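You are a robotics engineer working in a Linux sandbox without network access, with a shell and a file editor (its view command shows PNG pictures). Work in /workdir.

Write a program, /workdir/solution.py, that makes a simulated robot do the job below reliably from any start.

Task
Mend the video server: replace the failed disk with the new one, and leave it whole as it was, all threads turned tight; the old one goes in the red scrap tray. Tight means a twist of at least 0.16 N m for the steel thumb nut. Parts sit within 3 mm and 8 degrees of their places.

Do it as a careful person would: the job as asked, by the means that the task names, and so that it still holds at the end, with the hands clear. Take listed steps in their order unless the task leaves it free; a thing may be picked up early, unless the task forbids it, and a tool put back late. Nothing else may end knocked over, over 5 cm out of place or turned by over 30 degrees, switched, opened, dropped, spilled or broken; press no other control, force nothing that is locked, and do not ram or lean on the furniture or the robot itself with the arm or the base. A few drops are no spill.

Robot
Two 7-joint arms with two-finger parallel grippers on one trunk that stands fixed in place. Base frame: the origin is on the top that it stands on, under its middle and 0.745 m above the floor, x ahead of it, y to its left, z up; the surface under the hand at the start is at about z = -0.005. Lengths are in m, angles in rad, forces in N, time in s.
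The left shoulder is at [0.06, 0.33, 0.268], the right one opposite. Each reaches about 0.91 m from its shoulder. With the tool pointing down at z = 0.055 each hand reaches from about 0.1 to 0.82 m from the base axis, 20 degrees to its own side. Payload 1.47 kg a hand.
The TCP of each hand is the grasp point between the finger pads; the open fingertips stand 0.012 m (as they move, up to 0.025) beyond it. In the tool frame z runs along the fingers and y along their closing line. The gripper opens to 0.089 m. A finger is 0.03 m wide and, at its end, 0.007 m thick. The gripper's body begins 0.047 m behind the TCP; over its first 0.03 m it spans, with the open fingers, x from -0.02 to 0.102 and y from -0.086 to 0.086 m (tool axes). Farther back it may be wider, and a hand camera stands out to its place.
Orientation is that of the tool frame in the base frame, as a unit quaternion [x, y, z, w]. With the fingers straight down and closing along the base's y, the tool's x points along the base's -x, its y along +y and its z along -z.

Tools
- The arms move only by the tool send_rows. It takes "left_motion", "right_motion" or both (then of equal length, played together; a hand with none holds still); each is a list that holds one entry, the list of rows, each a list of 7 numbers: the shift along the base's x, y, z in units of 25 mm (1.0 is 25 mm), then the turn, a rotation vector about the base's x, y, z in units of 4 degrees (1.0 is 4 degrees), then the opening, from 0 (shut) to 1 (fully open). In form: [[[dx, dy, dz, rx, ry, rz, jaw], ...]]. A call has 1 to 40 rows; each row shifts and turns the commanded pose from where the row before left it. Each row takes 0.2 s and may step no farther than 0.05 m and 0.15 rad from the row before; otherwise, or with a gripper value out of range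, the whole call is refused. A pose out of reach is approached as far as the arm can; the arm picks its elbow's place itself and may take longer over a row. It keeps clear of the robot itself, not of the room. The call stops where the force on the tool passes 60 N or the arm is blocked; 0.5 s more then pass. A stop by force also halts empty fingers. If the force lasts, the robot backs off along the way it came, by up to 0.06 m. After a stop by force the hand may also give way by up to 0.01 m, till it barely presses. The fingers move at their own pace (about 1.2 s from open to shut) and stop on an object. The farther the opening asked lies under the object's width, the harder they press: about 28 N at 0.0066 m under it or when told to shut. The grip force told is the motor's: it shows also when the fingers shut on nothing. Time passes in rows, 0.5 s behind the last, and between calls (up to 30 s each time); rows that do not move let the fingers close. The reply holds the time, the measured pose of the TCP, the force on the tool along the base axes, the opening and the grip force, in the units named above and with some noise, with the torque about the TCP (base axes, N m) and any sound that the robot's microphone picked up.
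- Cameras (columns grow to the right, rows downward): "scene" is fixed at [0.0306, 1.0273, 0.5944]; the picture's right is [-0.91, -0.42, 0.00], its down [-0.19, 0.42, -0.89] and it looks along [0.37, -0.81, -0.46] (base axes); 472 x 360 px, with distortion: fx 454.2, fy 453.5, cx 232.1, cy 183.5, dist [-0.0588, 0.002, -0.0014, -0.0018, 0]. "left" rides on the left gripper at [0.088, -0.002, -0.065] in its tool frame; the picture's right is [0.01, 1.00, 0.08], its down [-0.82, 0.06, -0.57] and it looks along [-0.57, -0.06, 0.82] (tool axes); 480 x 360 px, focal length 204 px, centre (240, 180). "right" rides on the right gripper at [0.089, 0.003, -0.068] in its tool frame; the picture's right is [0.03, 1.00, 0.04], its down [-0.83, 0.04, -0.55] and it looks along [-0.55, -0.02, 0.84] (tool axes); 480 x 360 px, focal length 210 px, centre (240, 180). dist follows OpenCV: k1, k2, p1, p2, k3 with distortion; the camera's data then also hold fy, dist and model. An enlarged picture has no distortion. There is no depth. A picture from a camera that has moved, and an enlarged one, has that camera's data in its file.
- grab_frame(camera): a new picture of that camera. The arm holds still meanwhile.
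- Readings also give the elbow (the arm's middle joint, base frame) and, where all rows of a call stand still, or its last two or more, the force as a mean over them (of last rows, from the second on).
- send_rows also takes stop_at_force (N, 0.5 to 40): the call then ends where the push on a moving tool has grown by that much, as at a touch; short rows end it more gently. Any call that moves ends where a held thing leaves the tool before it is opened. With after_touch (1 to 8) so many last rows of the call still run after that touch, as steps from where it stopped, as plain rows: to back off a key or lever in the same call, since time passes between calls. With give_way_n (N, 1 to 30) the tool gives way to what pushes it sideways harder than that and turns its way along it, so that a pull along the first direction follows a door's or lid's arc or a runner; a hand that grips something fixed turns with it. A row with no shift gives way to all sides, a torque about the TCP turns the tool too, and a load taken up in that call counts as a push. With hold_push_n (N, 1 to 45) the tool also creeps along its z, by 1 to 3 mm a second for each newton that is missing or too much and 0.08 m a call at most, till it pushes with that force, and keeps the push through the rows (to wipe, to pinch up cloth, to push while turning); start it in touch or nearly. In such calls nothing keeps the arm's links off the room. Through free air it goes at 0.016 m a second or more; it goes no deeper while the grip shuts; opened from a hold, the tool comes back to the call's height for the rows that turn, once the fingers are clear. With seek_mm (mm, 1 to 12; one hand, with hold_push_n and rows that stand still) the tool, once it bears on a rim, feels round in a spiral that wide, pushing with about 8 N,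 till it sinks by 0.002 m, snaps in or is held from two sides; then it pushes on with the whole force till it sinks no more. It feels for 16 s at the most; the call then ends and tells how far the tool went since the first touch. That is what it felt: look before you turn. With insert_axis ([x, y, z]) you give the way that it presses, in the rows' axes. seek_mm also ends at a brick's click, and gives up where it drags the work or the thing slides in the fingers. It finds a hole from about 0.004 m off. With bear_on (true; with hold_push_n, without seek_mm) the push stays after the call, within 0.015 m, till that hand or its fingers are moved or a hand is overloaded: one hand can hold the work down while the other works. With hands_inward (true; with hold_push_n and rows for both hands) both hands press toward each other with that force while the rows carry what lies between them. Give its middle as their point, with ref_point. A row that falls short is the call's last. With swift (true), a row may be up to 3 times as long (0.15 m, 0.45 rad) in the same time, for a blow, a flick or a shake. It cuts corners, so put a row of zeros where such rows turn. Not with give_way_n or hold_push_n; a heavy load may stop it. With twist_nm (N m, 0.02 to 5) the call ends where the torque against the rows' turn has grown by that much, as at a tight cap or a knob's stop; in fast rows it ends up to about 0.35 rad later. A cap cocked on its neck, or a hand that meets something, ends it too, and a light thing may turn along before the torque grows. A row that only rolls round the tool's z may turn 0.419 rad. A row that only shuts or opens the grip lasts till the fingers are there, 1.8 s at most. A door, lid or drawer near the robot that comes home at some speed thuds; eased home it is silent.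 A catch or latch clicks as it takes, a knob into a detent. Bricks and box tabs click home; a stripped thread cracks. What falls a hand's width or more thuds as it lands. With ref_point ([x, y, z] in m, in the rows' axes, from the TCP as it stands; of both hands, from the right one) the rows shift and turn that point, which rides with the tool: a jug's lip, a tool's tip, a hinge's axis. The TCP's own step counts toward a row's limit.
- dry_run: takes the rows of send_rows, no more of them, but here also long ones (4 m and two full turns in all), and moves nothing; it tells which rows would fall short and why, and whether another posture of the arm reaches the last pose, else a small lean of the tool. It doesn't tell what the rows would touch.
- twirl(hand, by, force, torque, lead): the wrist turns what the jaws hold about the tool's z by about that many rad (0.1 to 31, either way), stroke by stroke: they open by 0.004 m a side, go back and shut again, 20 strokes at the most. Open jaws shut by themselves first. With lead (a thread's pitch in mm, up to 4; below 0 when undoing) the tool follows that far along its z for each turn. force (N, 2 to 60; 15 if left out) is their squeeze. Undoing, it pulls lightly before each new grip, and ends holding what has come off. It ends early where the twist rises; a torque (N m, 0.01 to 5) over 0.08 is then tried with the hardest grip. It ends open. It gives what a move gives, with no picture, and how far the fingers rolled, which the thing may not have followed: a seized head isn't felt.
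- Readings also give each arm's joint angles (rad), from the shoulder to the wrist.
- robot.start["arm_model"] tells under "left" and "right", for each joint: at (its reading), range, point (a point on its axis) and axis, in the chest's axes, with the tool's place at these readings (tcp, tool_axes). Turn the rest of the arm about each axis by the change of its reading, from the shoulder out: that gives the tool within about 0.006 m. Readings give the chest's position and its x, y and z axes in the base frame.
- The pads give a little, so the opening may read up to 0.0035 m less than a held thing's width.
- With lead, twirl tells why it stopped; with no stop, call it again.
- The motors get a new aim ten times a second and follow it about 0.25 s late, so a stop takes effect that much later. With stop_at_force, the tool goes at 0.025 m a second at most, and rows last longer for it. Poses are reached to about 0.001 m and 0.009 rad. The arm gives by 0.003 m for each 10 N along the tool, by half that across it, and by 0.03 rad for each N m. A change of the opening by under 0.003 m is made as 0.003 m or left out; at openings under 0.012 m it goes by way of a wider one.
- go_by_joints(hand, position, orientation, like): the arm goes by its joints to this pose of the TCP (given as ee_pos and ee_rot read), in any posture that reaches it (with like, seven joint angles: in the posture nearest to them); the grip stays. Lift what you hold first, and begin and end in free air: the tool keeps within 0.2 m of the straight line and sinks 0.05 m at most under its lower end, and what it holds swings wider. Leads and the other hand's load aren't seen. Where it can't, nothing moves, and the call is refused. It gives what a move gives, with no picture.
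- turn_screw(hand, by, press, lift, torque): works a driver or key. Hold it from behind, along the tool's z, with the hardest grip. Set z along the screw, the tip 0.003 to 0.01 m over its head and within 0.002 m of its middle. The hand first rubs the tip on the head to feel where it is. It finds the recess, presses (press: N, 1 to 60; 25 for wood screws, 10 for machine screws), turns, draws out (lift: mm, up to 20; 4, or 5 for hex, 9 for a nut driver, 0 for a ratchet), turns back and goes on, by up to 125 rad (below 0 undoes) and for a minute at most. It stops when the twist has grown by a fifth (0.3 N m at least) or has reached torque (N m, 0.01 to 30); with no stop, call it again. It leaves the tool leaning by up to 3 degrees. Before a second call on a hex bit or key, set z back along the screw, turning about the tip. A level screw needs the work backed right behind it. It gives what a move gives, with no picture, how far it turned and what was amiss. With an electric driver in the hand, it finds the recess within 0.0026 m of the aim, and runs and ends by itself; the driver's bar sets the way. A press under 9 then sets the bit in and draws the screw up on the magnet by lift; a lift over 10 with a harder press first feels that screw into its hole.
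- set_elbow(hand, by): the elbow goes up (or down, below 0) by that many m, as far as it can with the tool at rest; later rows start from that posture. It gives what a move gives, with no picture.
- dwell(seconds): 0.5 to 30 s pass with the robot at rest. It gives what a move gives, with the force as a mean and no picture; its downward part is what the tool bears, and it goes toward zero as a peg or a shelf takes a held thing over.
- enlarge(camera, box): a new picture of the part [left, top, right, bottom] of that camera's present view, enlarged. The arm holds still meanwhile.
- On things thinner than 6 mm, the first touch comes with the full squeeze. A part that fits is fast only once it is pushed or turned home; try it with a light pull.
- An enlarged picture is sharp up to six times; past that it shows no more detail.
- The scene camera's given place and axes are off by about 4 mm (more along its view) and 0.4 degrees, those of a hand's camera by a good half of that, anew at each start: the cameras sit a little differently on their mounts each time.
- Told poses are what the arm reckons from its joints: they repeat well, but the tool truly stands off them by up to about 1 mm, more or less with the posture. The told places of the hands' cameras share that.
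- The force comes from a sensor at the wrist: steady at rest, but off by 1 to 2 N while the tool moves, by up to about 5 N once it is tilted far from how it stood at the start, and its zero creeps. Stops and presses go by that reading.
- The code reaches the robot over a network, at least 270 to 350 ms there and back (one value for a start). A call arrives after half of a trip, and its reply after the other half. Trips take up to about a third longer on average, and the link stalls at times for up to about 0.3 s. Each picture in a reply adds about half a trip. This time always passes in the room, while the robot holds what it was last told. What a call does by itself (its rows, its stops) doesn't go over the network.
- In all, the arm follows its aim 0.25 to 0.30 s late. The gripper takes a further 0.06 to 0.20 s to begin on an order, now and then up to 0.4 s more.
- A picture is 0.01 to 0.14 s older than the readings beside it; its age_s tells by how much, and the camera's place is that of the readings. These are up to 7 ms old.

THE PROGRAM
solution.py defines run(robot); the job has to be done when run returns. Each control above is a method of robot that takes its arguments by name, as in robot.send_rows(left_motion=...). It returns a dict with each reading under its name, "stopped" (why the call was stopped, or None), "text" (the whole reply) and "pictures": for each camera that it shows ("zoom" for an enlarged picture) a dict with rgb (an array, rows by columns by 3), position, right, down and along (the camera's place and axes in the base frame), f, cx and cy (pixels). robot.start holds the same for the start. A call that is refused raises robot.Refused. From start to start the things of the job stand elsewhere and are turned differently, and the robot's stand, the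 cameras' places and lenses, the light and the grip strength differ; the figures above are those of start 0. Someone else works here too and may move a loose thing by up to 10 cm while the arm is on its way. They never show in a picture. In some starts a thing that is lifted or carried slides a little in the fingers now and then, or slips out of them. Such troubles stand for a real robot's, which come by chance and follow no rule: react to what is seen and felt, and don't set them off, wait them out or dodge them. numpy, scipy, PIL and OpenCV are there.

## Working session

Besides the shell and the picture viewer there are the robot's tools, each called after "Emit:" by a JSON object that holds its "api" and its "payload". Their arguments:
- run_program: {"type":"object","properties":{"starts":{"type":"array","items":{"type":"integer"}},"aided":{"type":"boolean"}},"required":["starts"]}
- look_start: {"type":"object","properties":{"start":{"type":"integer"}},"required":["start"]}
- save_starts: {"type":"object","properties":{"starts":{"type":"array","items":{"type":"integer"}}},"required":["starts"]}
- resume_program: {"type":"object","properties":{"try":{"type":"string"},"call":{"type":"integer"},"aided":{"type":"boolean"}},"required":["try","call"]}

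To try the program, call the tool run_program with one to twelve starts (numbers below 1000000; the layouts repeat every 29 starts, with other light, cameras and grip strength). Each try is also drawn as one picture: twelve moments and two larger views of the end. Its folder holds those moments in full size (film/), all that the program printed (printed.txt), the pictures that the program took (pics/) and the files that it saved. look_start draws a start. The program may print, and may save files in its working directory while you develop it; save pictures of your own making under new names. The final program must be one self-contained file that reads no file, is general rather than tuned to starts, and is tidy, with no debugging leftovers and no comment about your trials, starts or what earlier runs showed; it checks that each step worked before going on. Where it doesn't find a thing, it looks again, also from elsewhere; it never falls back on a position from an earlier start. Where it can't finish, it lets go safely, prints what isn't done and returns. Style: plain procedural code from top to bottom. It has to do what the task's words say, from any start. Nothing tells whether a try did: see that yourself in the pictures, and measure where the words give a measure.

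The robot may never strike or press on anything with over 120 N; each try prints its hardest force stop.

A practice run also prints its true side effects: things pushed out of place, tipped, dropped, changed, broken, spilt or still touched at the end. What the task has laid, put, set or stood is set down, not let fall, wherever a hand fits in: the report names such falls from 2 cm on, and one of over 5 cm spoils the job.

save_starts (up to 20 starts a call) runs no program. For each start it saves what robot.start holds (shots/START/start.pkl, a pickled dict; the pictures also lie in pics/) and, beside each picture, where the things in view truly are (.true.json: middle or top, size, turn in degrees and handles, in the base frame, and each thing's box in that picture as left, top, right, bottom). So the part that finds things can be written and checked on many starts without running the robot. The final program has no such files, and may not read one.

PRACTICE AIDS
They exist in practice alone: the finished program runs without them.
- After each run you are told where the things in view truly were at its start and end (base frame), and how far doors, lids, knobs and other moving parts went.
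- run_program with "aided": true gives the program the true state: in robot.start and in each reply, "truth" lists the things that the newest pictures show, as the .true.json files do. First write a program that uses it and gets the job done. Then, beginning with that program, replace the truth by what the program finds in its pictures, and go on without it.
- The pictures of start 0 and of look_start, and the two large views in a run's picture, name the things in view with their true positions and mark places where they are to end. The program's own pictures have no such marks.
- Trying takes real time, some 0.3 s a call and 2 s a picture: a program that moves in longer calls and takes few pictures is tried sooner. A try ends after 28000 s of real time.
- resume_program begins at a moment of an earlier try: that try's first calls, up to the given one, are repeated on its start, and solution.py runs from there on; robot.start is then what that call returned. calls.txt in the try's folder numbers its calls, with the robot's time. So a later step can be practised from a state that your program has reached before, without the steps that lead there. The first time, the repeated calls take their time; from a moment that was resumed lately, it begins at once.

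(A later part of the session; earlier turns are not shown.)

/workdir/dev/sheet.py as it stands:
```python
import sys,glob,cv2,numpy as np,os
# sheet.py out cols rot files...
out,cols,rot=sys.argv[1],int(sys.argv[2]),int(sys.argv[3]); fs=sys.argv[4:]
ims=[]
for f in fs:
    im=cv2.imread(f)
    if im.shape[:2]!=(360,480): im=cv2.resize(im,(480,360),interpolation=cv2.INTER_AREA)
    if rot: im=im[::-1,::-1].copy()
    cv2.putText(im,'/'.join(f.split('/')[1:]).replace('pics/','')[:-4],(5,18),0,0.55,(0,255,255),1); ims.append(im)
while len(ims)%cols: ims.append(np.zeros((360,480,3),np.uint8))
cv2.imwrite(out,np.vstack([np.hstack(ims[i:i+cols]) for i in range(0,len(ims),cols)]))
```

```bash
cd /workdir && f(){ sed 's/ q \[[^]]*\]//; s/stopped in row \([0-9]*\) ([a-z]* hand): the/STOP\1/; s/ the commanded.*//; s/changed by as much as was asked//; s/, /,/g' | cut -c1-150; }; cat runs/012_start1/printed.txt | f | awk 'NR>=52 && NR<=128'; echo; cat runs/012_start3/printed.txt | f | awk 'NR>=52 && NR<=68'
```

```text
204 r  [374.0,119.0,191.3] -8.1 F [-0.1,-0.3,0.2] T [0.05,0.0,0.0] w 0.0208 0.1 
205 r  [374.0,118.8,191.6] -8.1 F [-0.3,-1.4,0.6] T [0.04,0.0,-0.01] w 0.0119 27.9 
207 r  [374.0,118.8,191.6] -8.1 F [1.6,1.9,-5.8] T [0.06,-0.04,-0.02] w 0.0119 28.0 
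208 r  [374.0,118.8,191.6] -8.1 F [2.6,3.7,-12.0] T [0.14,-0.1,-0.03] w 0.0119 28.0 
209 r  [374.2,119.0,200.0] -8.1 F [0.3,0.7,-5.8] T [0.17,0.01,0.01] w 0.0119 28.2 heard: pop
210 r  [373.6,118.6,203.7] -8.0 F [-0.3,0.0,-4.8] T [0.01,-0.03,0.01] w 0.0119 27.8 
211 r  [373.5,118.5,206.6] -8.1 F [0.1,-0.3,-4.6] T [0.06,0.02,0.02] w 0.0119 27.5 
214 r  [373.6,118.8,389.6] -8.0 F [-0.1,0.0,-4.9] T [0.03,0.01,0.01] w 0.0119 28.2 
   T video server [([0.377,0.137,0.105],-98.0,0)]
218 r  [339.0,-199.8,389.2] -29.7 F [-0.2,0.0,-4.7] T [0.01,-0.01,0.02] w 0.0119 27.7 
220 r  [339.1,-199.7,199.9] -29.5 F [-0.1,-0.2,-4.7] T [0.03,0.03,-0.01] w 0.0119 27.9 
223 r  [340.2,-199.9,183.5] -29.7 F [-0.1,-0.2,-2.2] T [0.03,0.02,0.0] w 0.0119 28.0 STOP11 force on the tool ;
224 r  [340.2,-199.9,183.5] -29.7 F [-0.2,-0.1,0.1] T [0.02,0.0,0.02] w 0.0396 0.1 
226 r  [338.5,-200.0,275.0] -29.5 F [-0.3,-0.2,-0.1] T [0.04,-0.02,0.01] w 0.0396 0.1 
   T failed disk [([0.34,-0.2,0.094],-120.0,0)]
229 r  [432.4,110.8,258.8] -8.3 F [-0.5,-0.4,0.0] T [0.05,-0.04,0.02] w 0.0396 0.0 
237 r  [352.2,-54.6,259.5] 174.5 F [-0.3,-0.4,0.4] T [0.05,-0.01,0.01] w 0.0297 0.1 
   T new disk [([0.352,-0.056,0.09],85.0,0)]
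239 r  [352.8,-55.1,179.6] 174.7 F [-0.1,-0.2,0.3] T [0.04,0.02,0.01] w 0.0297 0.1 
241 r  [352.7,-55.1,179.8] 174.7 F [-0.1,-0.1,0.2] T [0.02,0.07,0.03] w 0.0119 27.9 
244 r  [352.4,-55.0,390.2] 174.6 F [-0.4,-0.3,-4.5] T [0.05,-0.05,0.0] w 0.0119 28.4 
250 r  [375.5,120.5,389.9] -8.3 F [-0.1,-0.2,-3.9] T [0.04,0.0,0.01] w 0.0119 27.7 
   T new disk [([0.376,0.12,0.3],-98.0,0)]
252 r  [373.3,119.4,355.1] -8.3 F [-0.4,-0.2,-4.2] T [0.04,-0.03,0.02] w 0.0119 27.8 
255 r  [373.4,119.4,324.1] -8.3 F [-0.2,0.0,-4.2] T [0.03,-0.01,0.01] w 0.0119 28.0 
257 r  [373.8,119.2,294.3] -8.3 F [0.1,-0.1,-4.2] T [0.01,0.03,0.01] w 0.0119 27.9 
260 r  [373.7,119.2,254.2] -8.3 F [-0.1,-0.3,-4.1] T [0.04,0.0,0.01] w 0.0119 27.9 
263 r  [373.5,119.0,204.1] -8.3 F [-0.1,-0.2,-4.0] T [0.04,0.02,0.0] w 0.0119 27.8 
265 r  [373.9,120.1,192.7] -8.3 F [0.1,-0.2,-1.8] T [0.02,0.01,0.01] w 0.0119 28.1 STOP5 force on the tool ;
   T new disk [([0.374,0.119,0.103],-98.0,0)]
268 r  [373.5,120.1,192.0] -8.3 F [-3.2,-5.6,22.5] T [-0.3,0.27,0.05] w 0.0119 27.8 
   T new disk [([0.374,0.12,0.102],-98.0,0)]
271 r  [373.4,119.8,192.8] -8.3 F [-0.1,0.2,-0.1] T [-0.01,0.02,0.0] w 0.0208 0.1 
273 r  [373.2,117.2,289.4] -8.3 F [0.0,-0.5,-0.3] T [0.1,0.02,0.0] w 0.0208 0.0 
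274 r  [377.0,135.3,289.4] -8.1 F [-0.2,-0.3,-0.3] T [0.04,-0.01,0.0] w 0.0888 0.1 
   T new disk [([0.374,0.119,0.103],-98.0,0)]
279 r  [330.1,-300.6,329.3] -39.6 F [0.2,0.2,0.0] T [-0.01,0.06,0.0] w 0.0888 0.2 
280 l  [414.6,402.3,124.3] 82.1 F [-0.1,-0.6,-0.1] T [0.07,-0.01,0.0] w 0.0455 0.1 
   T server lid [([0.415,0.414,0.017],-98.0,0)]
282 l  [413.9,404.0,64.7] 82.1 F [0.0,-0.3,0.6] T [0.05,-0.02,0.0] w 0.0455 0.0 
284 l  [413.7,404.1,35.3] 82.1 F [-0.1,-0.3,0.1] T [0.05,-0.02,0.01] w 0.0455 0.1 
285 l  [413.7,404.0,35.4] 82.1 F [-1.1,-0.7,1.4] T [0.08,0.16,0.03] w 0.0139 28.2 
288 l  [413.0,404.2,244.0] 82.1 F [-0.1,-0.7,-1.5] T [0.11,0.0,-0.01] w 0.0139 28.3 
290 l  [376.1,124.6,244.5] 82.1 F [0.1,-0.6,-1.4] T [0.07,0.01,0.0] w 0.0139 28.2 
   T server lid [([0.377,0.136,0.221],-98.0,2)]
292 l  [376.1,125.3,238.4] 82.1 F [-0.1,-0.4,-1.5] T [0.04,-0.01,0.01] w 0.0139 28.5 
295 l  [376.2,125.4,227.7] 82.1 F [-0.1,0.1,0.1] T [0.22,0.02,-0.02] w 0.0139 27.3 STOP9 force on the tool ;
296 l  [376.2,125.4,227.7] 82.1 F [0.1,-0.2,0.4] T [0.03,0.01,0.0] w 0.0455 0.1 
298 l  [377.2,136.2,260.3] 82.1 F [-0.1,-0.7,-0.4] T [0.1,-0.01,0.0] w 0.0455 0.0 
   T server lid [([0.377,0.136,0.202],-98.0,0)]
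301 l  [514.1,327.6,259.9] 119.6 F [-0.2,-0.7,0.1] T [0.1,-0.04,0.0] w 0.0455 0.0 
304 l  [515.3,328.0,85.0] 119.6 F [-0.4,-0.7,0.1] T [0.11,-0.07,0.0] w 0.0455 0.1 
   T steel thumb nut [([0.514,0.329,0.013],-172.0,0),([0.522,0.389,0.013],-143.0,0)]
306 l  [513.7,328.8,65.7] 119.6 F [-0.1,-0.6,0.3] T [0.09,-0.02,0.01] w 0.0455 0.0 
307 l  [513.9,328.9,34.2] 119.7 F [0.1,-0.5,-0.3] T [0.07,0.01,0.0] w 0.0455 0.1 
309 l  [513.7,328.8,34.0] 119.6 F [-0.4,-0.7,-0.1] T [0.09,-0.01,0.0] w 0.0238 27.4 
311 l  [512.8,329.2,254.9] 119.7 F [-0.1,-0.7,-0.6] T [0.1,-0.02,0.0] w 0.0238 27.5 
316 l  [390.5,230.2,255.3] -72.2 F [-0.1,-0.7,-0.3] T [0.09,-0.01,0.0] w 0.0238 28.2 
   T steel thumb nut [([0.39,0.23,0.235],-3.0,1),([0.522,0.389,0.013],-143.0,0)]
318 l  [390.2,229.2,237.5] -72.2 F [-0.1,-0.6,-0.3] T [0.09,-0.01,0.0] w 0.0238 27.7 
321 l  [390.4,229.3,227.8] -72.2 F [-0.1,-0.6,0.2] T [0.14,-0.03,0.01] w 0.0231 27.8 STOP7 force on the tool ;
   T steel thumb nut [([0.39,0.23,0.207],0.0,0),([0.522,0.389,0.013],-143.0,0)]
323 l  [390.4,229.3,227.8] -72.3 F [-0.7,-0.5,2.7] T [0.14,0.02,-0.01] w 0.0231 28.7 
326 l  [390.6,229.9,226.8] 37.9 F [-2.5,2.0,3.6] T [0.14,-0.19,0.02] w 0.0231 27.8 
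   T steel thumb nut [([0.39,0.23,0.207],111.0,0),([0.522,0.389,0.013],-143.0,0)]
334 l  [391.2,230.1,224.9] 37.6 F [-1.8,2.9,1.7] T [0.07,0.02,0.02] w 0.0241 28.0 
343 l  [391.0,229.9,224.2] 37.7 F [-2.3,3.5,3.2] T [0.07,-0.15,0.02] w 0.0238 27.6 
351 l  [391.1,230.0,222.7] 38.0 F [2.4,1.3,-0.5] T [0.15,-0.04,0.01] w 0.0231 28.7 
   T steel thumb nut [([0.39,0.23,0.205],79.0,0),([0.522,0.389,0.013],-143.0,0)]
358 l  [391.2,229.9,221.4] 38.0 F [-0.9,2.8,0.3] T [0.09,-0.06,0.01] w 0.0241 27.1 
366 l  [390.9,229.8,220.7] 37.6 F [-1.5,2.4,0.9] T [0.06,-0.07,0.03] w 0.0238 27.6 
373 l  [391.2,229.9,219.1] 37.4 F [1.1,2.0,-0.3] T [0.12,0.03,0.02] w 0.0231 27.5 
   T steel thumb nut [([0.39,0.23,0.202],48.0,0),([0.522,0.389,0.013],-143.0,0)]
379 l  [390.8,228.7,219.1] -86.0 F [-0.5,-0.7,0.3] T [0.05,-0.03,0.02] w 0.0241 27.8 STOP16 torque grew by the amount asked;
   T steel thumb nut [([0.39,0.23,0.202],34.0,0),([0.522,0.389,0.013],-143.0,0)]
381 l  [390.8,228.7,219.1] -87.9 F [0.3,-0.6,0.1] T [0.1,0.01,0.02] w 0.0241 27.4 
382 l  [390.8,228.7,219.1] -90.2 F [0.3,-0.3,-0.2] T [0.04,0.04,0.0] w 0.0241 28.8 

206 r  [334.6,57.7,231.5] 7.1 F [-0.6,0.1,-0.5] T [-0.04,-0.09,0.0] w 0.0211 0.0 
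209 r  [334.5,58.2,193.2] 7.2 F [-0.4,-0.1,-0.2] T [-0.01,-0.06,0.0] w 0.0211 0.0 
210 r  [334.3,58.4,192.9] 7.6 F [-0.1,0.6,-0.1] T [0.0,-0.03,0.26] w 0.0121 28.0 
212 r  [334.3,58.3,192.9] 7.6 F [0.1,3.6,-5.1] T [0.08,-0.08,0.24] w 0.0121 27.0 
213 r  [334.3,58.3,192.9] 7.6 F [1.8,6.3,-10.5] T [0.13,-0.13,0.25] w 0.0121 28.2 
214 r  [334.2,58.3,192.9] 7.6 F [3.6,8.8,-16.2] T [0.24,-0.19,0.24] w 0.0121 27.8 
215 r  [334.8,57.6,202.5] 7.2 F [-0.6,-0.2,-7.2] T [-0.05,-0.06,0.01] w 0.0121 28.1 heard: pop
216 r  [335.0,57.9,206.1] 7.2 F [-0.2,0.0,-7.3] T [-0.04,-0.02,0.02] w 0.0121 28.4 
219 r  [334.5,57.8,391.0] 7.1 F [-0.4,-0.1,-7.6] T [-0.01,-0.06,0.0] w 0.0121 27.9 
   T video server [([0.333,0.076,0.107],-82.0,0)]
222 r  [360.6,-269.1,391.0] -29.9 F [-0.2,0.2,-7.5] T [-0.01,-0.04,0.01] w 0.0121 28.0 
224 r  [361.1,-268.0,202.0] -29.9 F [-0.5,-0.1,-7.2] T [0.0,-0.02,-0.01] w 0.0121 27.7 
227 r  [361.2,-268.5,185.4] -29.8 F [-0.7,-0.4,-5.5] T [-0.04,-0.04,0.0] w 0.0121 28.1 STOP11 force on the tool ;
229 r  [361.3,-268.5,185.4] -29.9 F [-0.3,-0.2,-0.5] T [0.02,-0.04,0.0] w 0.0398 0.0 
230 r  [360.7,-269.3,277.8] -29.9 F [-0.4,-0.2,-0.1] T [0.03,-0.06,0.0] w 0.0398 0.1 
   T failed disk [([0.362,-0.269,0.096],-120.0,0)]
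234 r  [394.6,65.3,261.8] 7.1 F [-0.3,0.0,-0.2] T [0.0,-0.04,0.01] w 0.0398 0.1 
```

```bash
cd /workdir && cat > dev/f.sh <<'E'
sed 's/ q \[[^]]*\]//; s/stopped in row \([0-9]*\) ([a-z]* hand): the/STOP\1/; s/ the commanded.*//; s/changed by as much as was asked//; s/, /,/g' | cut -c1-150
E
cat runs/012_start1/printed.txt | sh dev/f.sh | awk 'NR>=129 && NR<=133'; echo; cat runs/012_start2/printed.txt | sh dev/f.sh | grep -A6 "torque grew"; grep -h "heard" runs/012*/printed.txt | sh dev/f.sh;  cat runs/012_start3/printed.txt | sh dev/f.sh | awk '(NR>=74 && NR<=89) || (NR>=97 && NR<=118)'; ls runs/012_start1/pics/*.png | xargs -n1 basename | tr '\n' ' '
```

```text
383 l  [390.8,228.7,219.1] -91.9 F [0.0,-0.7,-0.3] T [0.09,0.01,0.01] w 0.0241 28.1 
384 l  [390.7,228.7,219.1] -94.0 F [0.2,-0.6,-0.4] T [0.07,0.03,0.0] w 0.0241 27.5 
386 l  [390.8,228.8,219.1] -94.0 F [0.2,-0.4,-0.7] T [0.06,0.03,0.0] w 0.0446 0.1 
388 l  [390.1,228.9,260.0] -93.9 F [0.0,-0.3,-0.2] T [0.06,0.0,0.01] w 0.0446 0.1 
   T steel thumb nut [([0.39,0.23,0.202],26.0,0),([0.522,0.389,0.013],-143.0,0)]

395 l  [318.6,208.8,219.1] 113.6 F [0.4,1.9,1.5] T [0.04,0.06,-0.02] w 0.0232 27.5 STOP22 torque grew by the amount asked;
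   T steel thumb nut [([0.319,0.208,0.202],9.0,0),([0.415,0.394,0.014],112.0,0)]
396 l  [318.6,208.8,219.1] 111.9 F [-0.7,2.8,1.5] T [0.27,0.01,-0.02] w 0.0232 28.2 
398 l  [318.6,208.7,219.1] 110.0 F [-0.6,3.6,1.8] T [-0.01,0.13,0.09] w 0.0232 27.9 
399 l  [318.6,208.7,219.1] 108.0 F [-0.4,3.7,1.7] T [0.12,0.32,0.1] w 0.0232 27.9 
400 l  [318.7,208.7,219.1] 105.9 F [-0.2,3.4,1.4] T [0.12,0.04,0.06] w 0.0232 28.7 
402 l  [318.6,208.7,219.1] 105.8 F [0.6,-0.6,0.1] T [0.08,0.1,0.0] w 0.0451 0.0 
209 r  [374.2,119.0,200.0] -8.1 F [0.3,0.7,-5.8] T [0.17,0.01,0.01] w 0.0119 28.2 heard: pop
218 r  [325.7,96.3,200.6] 4.0 F [0.5,0.2,-3.5] T [-0.01,0.08,0.0] w 0.012 28.0 heard: pop
215 r  [334.8,57.6,202.5] 7.2 F [-0.6,-0.2,-7.2] T [-0.05,-0.06,0.01] w 0.0121 28.1 heard: pop
271 r  [334.7,58.3,197.1] 7.6 F [-0.4,-0.1,-4.5] T [-0.08,-0.07,0.08] w 0.0121 27.5 heard: snap|STOP11 force on the tool ;
254 r  [334.3,57.3,391.6] 7.1 F [-0.3,0.0,-6.3] T [0.01,-0.07,0.02] w 0.0121 28.0 
   T new disk [([0.335,0.057,0.298],-83.0,0)]
256 r  [334.1,57.9,357.1] 7.1 F [0.0,-0.1,-6.0] T [0.0,-0.03,0.0] w 0.0121 27.7 
258 r  [333.8,57.6,326.5] 7.1 F [-0.3,0.2,-6.3] T [-0.05,-0.04,0.0] w 0.0121 28.0 
260 r  [334.2,58.3,297.1] 7.2 F [0.2,0.6,-6.3] T [0.09,-0.13,0.04] w 0.0121 28.3 
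263 r  [334.1,57.6,256.6] 7.2 F [-0.2,0.2,-6.2] T [-0.04,-0.02,0.01] w 0.0121 27.9 
266 r  [333.8,58.1,206.7] 7.2 F [-0.2,0.2,-6.0] T [-0.02,-0.07,0.0] w 0.0121 27.8 
268 r  [334.0,58.2,198.3] 7.2 F [0.2,0.4,-4.7] T [-0.01,-0.03,0.0] w 0.0121 27.9 STOP5 force on the tool ;
   T new disk [([0.335,0.058,0.105],-83.0,0)]
271 r  [334.7,58.3,197.1] 7.6 F [-0.4,-0.1,-4.5] T [-0.08,-0.07,0.08] w 0.0121 27.5 heard: snap|STOP11 force on the tool ;
   T new disk [([0.335,0.058,0.104],-83.0,0)]
274 r  [334.1,58.4,196.7] 7.2 F [-0.3,0.5,-0.2] T [-0.09,-0.04,0.0] w 0.0207 0.0 
275 r  [334.0,56.9,292.0] 7.3 F [-0.4,0.5,-0.3] T [-0.09,-0.06,0.01] w 0.0207 0.0 
277 r  [334.1,76.2,291.7] 7.2 F [-0.3,0.2,0.0] T [-0.05,-0.06,0.0] w 0.0889 0.1 
   T new disk [([0.335,0.058,0.104],-83.0,0)]
281 r  [329.0,-301.2,330.2] -40.6 F [-0.3,0.2,-0.1] T [-0.05,-0.04,0.0] w 0.0889 0.0 
   T server lid [([0.335,0.076,0.228],-83.0,0)]
294 l  [335.9,67.1,240.8] 97.0 F [0.3,0.0,-1.8] T [-0.03,0.05,0.03] w 0.014 27.6 
297 l  [336.7,66.9,236.2] 97.1 F [0.0,-0.1,-2.1] T [-0.04,0.01,0.03] w 0.014 28.1 STOP6 force on the tool ;
298 l  [336.6,67.0,236.2] 97.1 F [0.2,-0.3,-0.3] T [0.02,0.04,0.02] w 0.0456 0.0 
300 l  [334.7,75.5,262.0] 97.0 F [0.2,0.1,-0.5] T [-0.03,0.04,0.02] w 0.0456 0.1 
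   T server lid [([0.335,0.076,0.212],-83.0,4)]
304 l  [417.2,296.2,261.6] 119.7 F [0.1,-0.3,-0.7] T [0.02,0.03,0.02] w 0.0456 0.0 
306 l  [418.2,297.8,86.9] 119.7 F [0.2,0.1,-0.4] T [-0.04,0.04,0.01] w 0.0456 0.0 
   T steel thumb nut [([0.418,0.297,0.015],-145.0,0),([0.412,0.358,0.015],119.0,0)]
308 l  [417.6,297.2,67.0] 119.7 F [0.5,0.2,-0.1] T [-0.04,0.09,0.03] w 0.0456 0.0 
310 l  [418.0,296.2,35.7] 119.7 F [0.4,-0.2,-0.2] T [0.01,0.08,0.02] w 0.0456 0.1 
311 l  [417.2,297.0,35.8] 119.7 F [0.3,0.0,-0.2] T [-0.01,0.06,0.02] w 0.0238 27.7 
314 l  [417.5,296.6,256.3] 119.7 F [0.1,-0.1,-1.2] T [0.0,0.04,0.02] w 0.0238 28.3 
318 l  [323.7,168.1,256.6] -86.7 F [0.2,-0.2,-0.7] T [0.01,0.06,0.03] w 0.0238 27.7 
   T steel thumb nut [([0.324,0.168,0.237],14.0,1),([0.412,0.358,0.015],119.0,0)]
321 l  [322.8,169.7,238.7] -86.8 F [0.1,0.1,-0.9] T [-0.03,0.02,0.03] w 0.0238 27.3 
322 l  [322.9,169.8,238.3] -86.8 F [-0.2,0.2,-0.3] T [-0.04,0.02,0.02] w 0.0238 27.4 STOP2 force on the tool ;
   T steel thumb nut [([0.323,0.17,0.218],15.0,0),([0.412,0.358,0.015],119.0,0)]
324 l  [323.1,169.7,238.2] -86.8 F [0.4,0.4,1.7] T [-0.04,0.05,0.02] w 0.0238 28.1 
327 l  [323.2,169.3,237.2] 23.1 F [0.0,-0.1,3.1] T [0.02,0.07,0.01] w 0.023 27.9 
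   T steel thumb nut [([0.323,0.169,0.218],126.0,3),([0.412,0.358,0.015],119.0,0)]
336 l  [322.8,170.1,236.5] 23.2 F [-0.5,0.9,2.7] T [0.03,0.02,0.03] w 0.0242 28.1 
000_left.png 000_right.png 000_scene.png 003_left.png 006_left.png 007_zoom.png 028_left.png 029_zoom.png 040_left.png 041_zoom.png 062_left.png 063_zoom.png 073_left.png 076_left.png 085_right.png 086_zoom.png 091_right.png 099_right.png 106_right.png 108_right.png 109_zoom.png 110_zoom.png 112_right.png 116_right.png 119_right.png 127_right.png 130_right.png 134_right.png 135_zoom.png 138_left.png 145_left.png 147_left.png 151_left.png 155_left.png 156_zoom.png 162_left.png 163_zoom.png 167_left.png 170_left.png 175_left.png 180_left.png 183_left.png 190_left.png 193_left.png 194_zoom.png 201_left.png 202_zoom.png 205_left.png 208_left.png 213_left.png 218_left.png 219_left.png 224_left.png 
```

```bash
cd /workdir && p=runs/012_start1/pics; python3 dev/sheet.py dev/s.png 3 1 $p/003_left.png $p/007_zoom.png $p/109_zoom.png $p/138_left.png $p/145_left.png $p/151_left.png $p/155_left.png $p/156_zoom.png $p/163_zoom.png
```

```text
(no output)
```

View /workdir/dev/s.png

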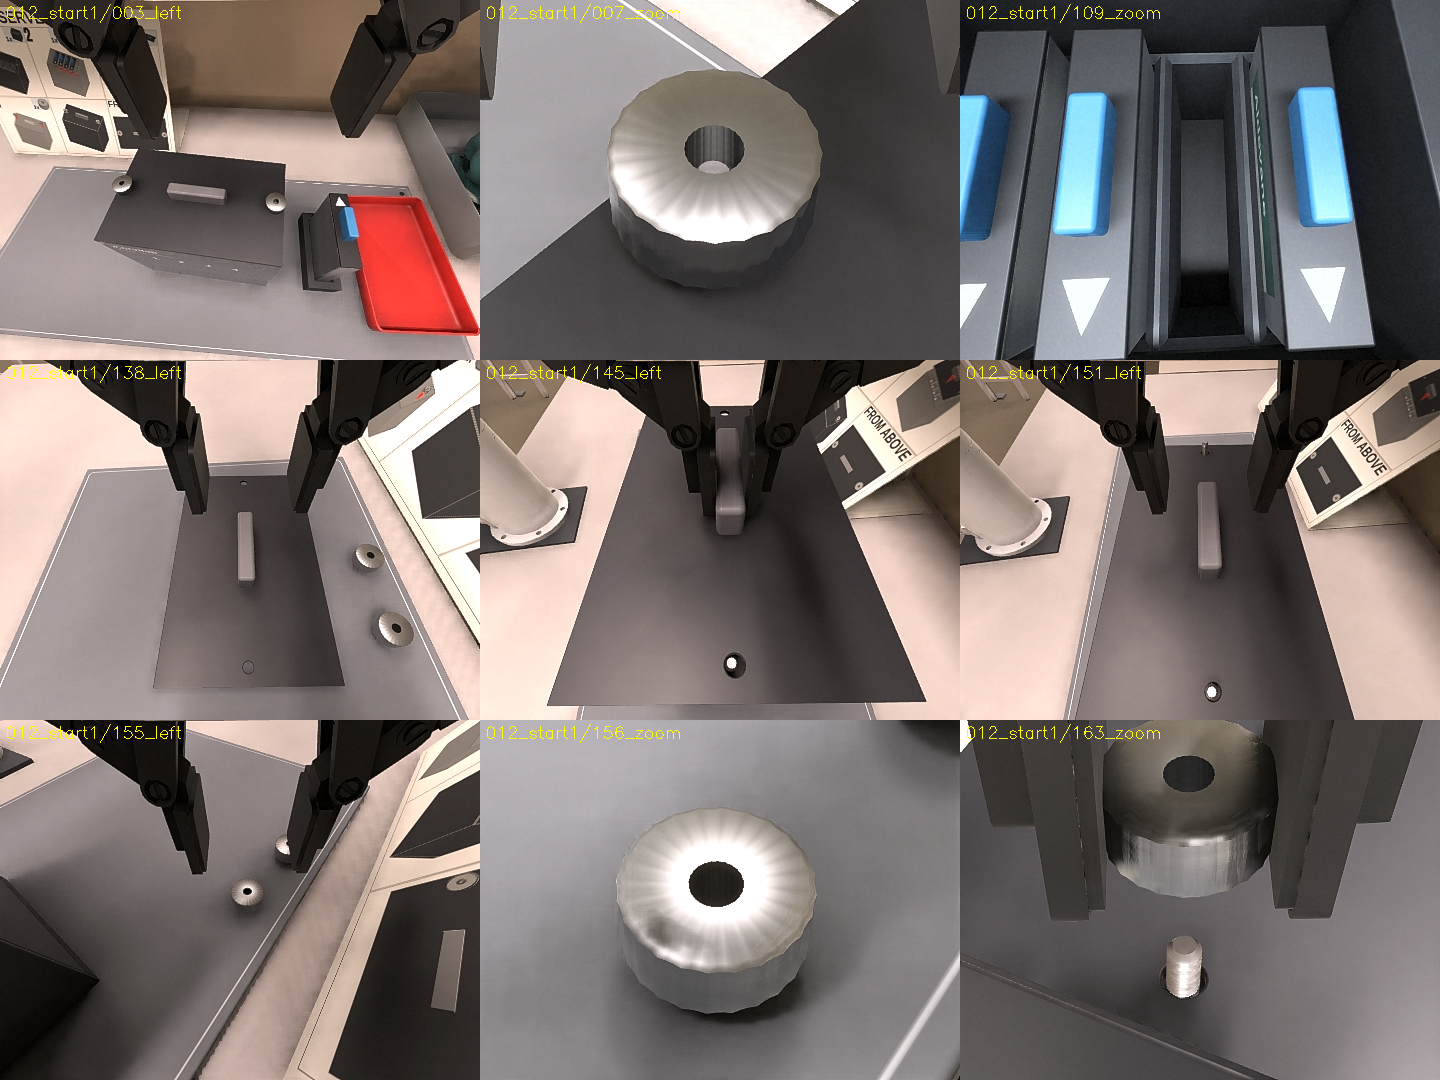

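Emit:
{"api": "save_starts", "payload": {"starts": [29,30,31,58,59,60,1000,1001,1002,1003]}}

```text
shots/29: start.pkl, pics/000_scene.true.json, pics/000_right.true.json, pics/000_left.true.json
shots/30: start.pkl, pics/000_scene.true.json, pics/000_right.true.json, pics/000_left.true.json
shots/31: start.pkl, pics/000_scene.true.json, pics/000_right.true.json, pics/000_left.true.json
shots/58: start.pkl, pics/000_scene.true.json, pics/000_right.true.json, pics/000_left.true.json
shots/59: start.pkl, pics/000_scene.true.json, pics/000_right.true.json, pics/000_left.true.json
shots/60: start.pkl, pics/000_scene.true.json, pics/000_right.true.json, pics/000_left.true.json
shots/1000: start.pkl, pics/000_scene.true.json, pics/000_right.true.json, pics/000_left.true.json
shots/1001: start.pkl, pics/000_scene.true.json, pics/000_right.true.json, pics/000_left.true.json
shots/1002: start.pkl, pics/000_scene.true.json, pics/000_right.true.json, pics/000_left.true.json
shots/1003: start.pkl, pics/000_scene.true.json, pics/000_right.true.json, pics/000_left.true.json
```

```bash
cd /workdir && python3 - <<'E'
import json,pickle,numpy as np,os
from scipy.spatial.transform import Rotation as Rot
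for s in [0,29,58,1,30,59,1000,1001,1002,1003]:
    T={}
    for c in ['scene','right','left']:
        for t in json.load(open(f'shots/{s}/pics/000_{c}.true.json'))['things']: T[t['name']]=t
    print(s,[(T[n].get('centre'),T[n]['size'],T[n]['yaw']) for n in('video server','new disk')])
for h in('left','right'):
    A=[]
    for s in os.listdir('shots'):
        d=pickle.load(open(f'shots/{s}/start.pkl','rb')); c=d['pictures'][h]; R=Rot.from_quat(d[h+'_ee_rot']).inv()
        A.append(list(R.apply(c['position']-d[h+'_ee_pos']))+list(R.apply(c['along']))+[c['f'],'dist' in c])
    A=np.array(A); print(h,A.min(0).round(3),A.max(0).round(3))
E
```

```text
0 [([0.355, 0.097, 0.104], [0.212, 0.135, 0.199], -73.0), ([0.359, -0.093, 0.089], [0.026, 0.104, 0.169], -85.0)]
29 [([0.355, 0.097, 0.104], [0.212, 0.135, 0.199], -73.0), ([0.359, -0.093, 0.089], [0.026, 0.104, 0.169], -86.0)]
58 [([0.355, 0.097, 0.104], [0.212, 0.135, 0.199], -73.0), ([0.359, -0.093, 0.089], [0.026, 0.104, 0.169], -85.0)]
1 [([0.377, 0.136, 0.105], [0.212, 0.135, 0.199], -98.0), ([0.352, -0.056, 0.09], [0.026, 0.104, 0.169], 85.0)]
30 [([0.377, 0.136, 0.105], [0.212, 0.135, 0.199], -98.0), ([0.352, -0.056, 0.09], [0.026, 0.104, 0.169], 85.0)]
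59 [([0.377, 0.136, 0.105], [0.212, 0.135, 0.199], -98.0), ([0.352, -0.056, 0.09], [0.026, 0.104, 0.169], 85.0)]
1000 [([0.33, 0.089, 0.102], [0.212, 0.135, 0.199], -99.0), ([0.363, -0.098, 0.087], [0.026, 0.104, 0.169], 95.0)]
1001 [([0.354, 0.074, 0.106], [0.212, 0.135, 0.199], -89.0), ([0.329, -0.109, 0.091], [0.026, 0.104, 0.169], 85.0)]
1002 [([0.372, 0.143, 0.106], [0.212, 0.135, 0.199], -81.0), ([0.395, -0.068, 0.091], [0.026, 0.104, 0.169], 96.0)]
1003 [([0.295, 0.066, 0.102], [0.212, 0.135, 0.199], -89.0), ([0.299, -0.124, 0.087], [0.026, 0.104, 0.169], 91.0)]
left [ 8.300e-02 -5.000e-03 -6.900e-02 -5.850e-01 -6.300e-02  8.110e-01
  1.898e+02  0.000e+00] [ 9.600e-02  7.000e-03 -6.300e-02 -4.440e-01  6.800e-02  8.940e-01
  2.394e+02  0.000e+00]
right [ 8.30e-02 -7.00e-03 -7.10e-02 -5.86e-01 -6.10e-02  8.10e-01  1.92e+02
  0.00e+00] [ 9.40e-02  6.00e-03 -6.40e-02 -4.59e-01  6.90e-02  8.88e-01  2.39e+02
  0.00e+00]
```

```bash
cd /workdir && cat > dev/u.py <<'E'
import json,numpy as np,cv2,glob,re
def load(f):
    f=f[:-4] if f.endswith('.png') else f
    c={k:(np.array(v) if isinstance(v,list) else v) for k,v in json.load(open(f+'.json')).items()}
    c['rgb']=cv2.imread(f+'.png')[:,:,::-1].copy(); return c
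def proj(c,P):
    d=np.asarray(P)-c['position']; z=d@c['along']
    return np.stack([c['cx']+c['f']*(d@c['right'])/z,c['cy']+c['f']*(d@c['down'])/z],-1)
def ortho(c,o,U,V,w,h,res,grid=0.005):
    a,b=np.meshgrid((np.arange(w)-w/2)*res,(np.arange(h)-h/2)*res)
    q=proj(c,np.array(o)+a[...,None]*np.array(U)+b[...,None]*np.array(V)).astype(np.float32)-0.5
    im=cv2.remap(c['rgb'][:,:,::-1],q[...,0],q[...,1],cv2.INTER_CUBIC)
    return (255*(im/255.)**0.7).astype(np.uint8)
def ax(y):
    a=np.radians(y); return np.array([np.cos(a),np.sin(a),0]),np.array([-np.sin(a),np.cos(a),0])
E
cat > dev/m.py <<'E'
import sys; sys.path.insert(0,'dev')
from u import *
X,Y=ax(17); Z=[0,0,-1]
c=load('runs/010_start0/pics/089_zoom')
a=ortho(c,[0.355,0.097,0.164],X,Y,600,400,0.0002); b=ortho(c,[0.355,0.097,0.186],X,Y,600,400,0.0002)
c=load('runs/005_start0/pics/018_zoom'); d=ortho(c,[0.355,0.097,0.214],Y,X,400,400,0.0002)
c=load('runs/012_start1/pics/156_zoom'); X,Y=ax(120); e=ortho(c,[0.514,0.329,0.0215],X,Y,400,400,0.0001)
c=load('runs/007_start0/pics/041_zoom'); X,Y=ax(90); f=ortho(c,[0.328,0.187,0.2],Y,Z,400,400,0.0001)
cv2.imwrite('dev/s.png',np.vstack([np.hstack([a,b]),np.hstack([d,e,f])]))
E
python3 dev/m.py
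```

```text
(no output)
```

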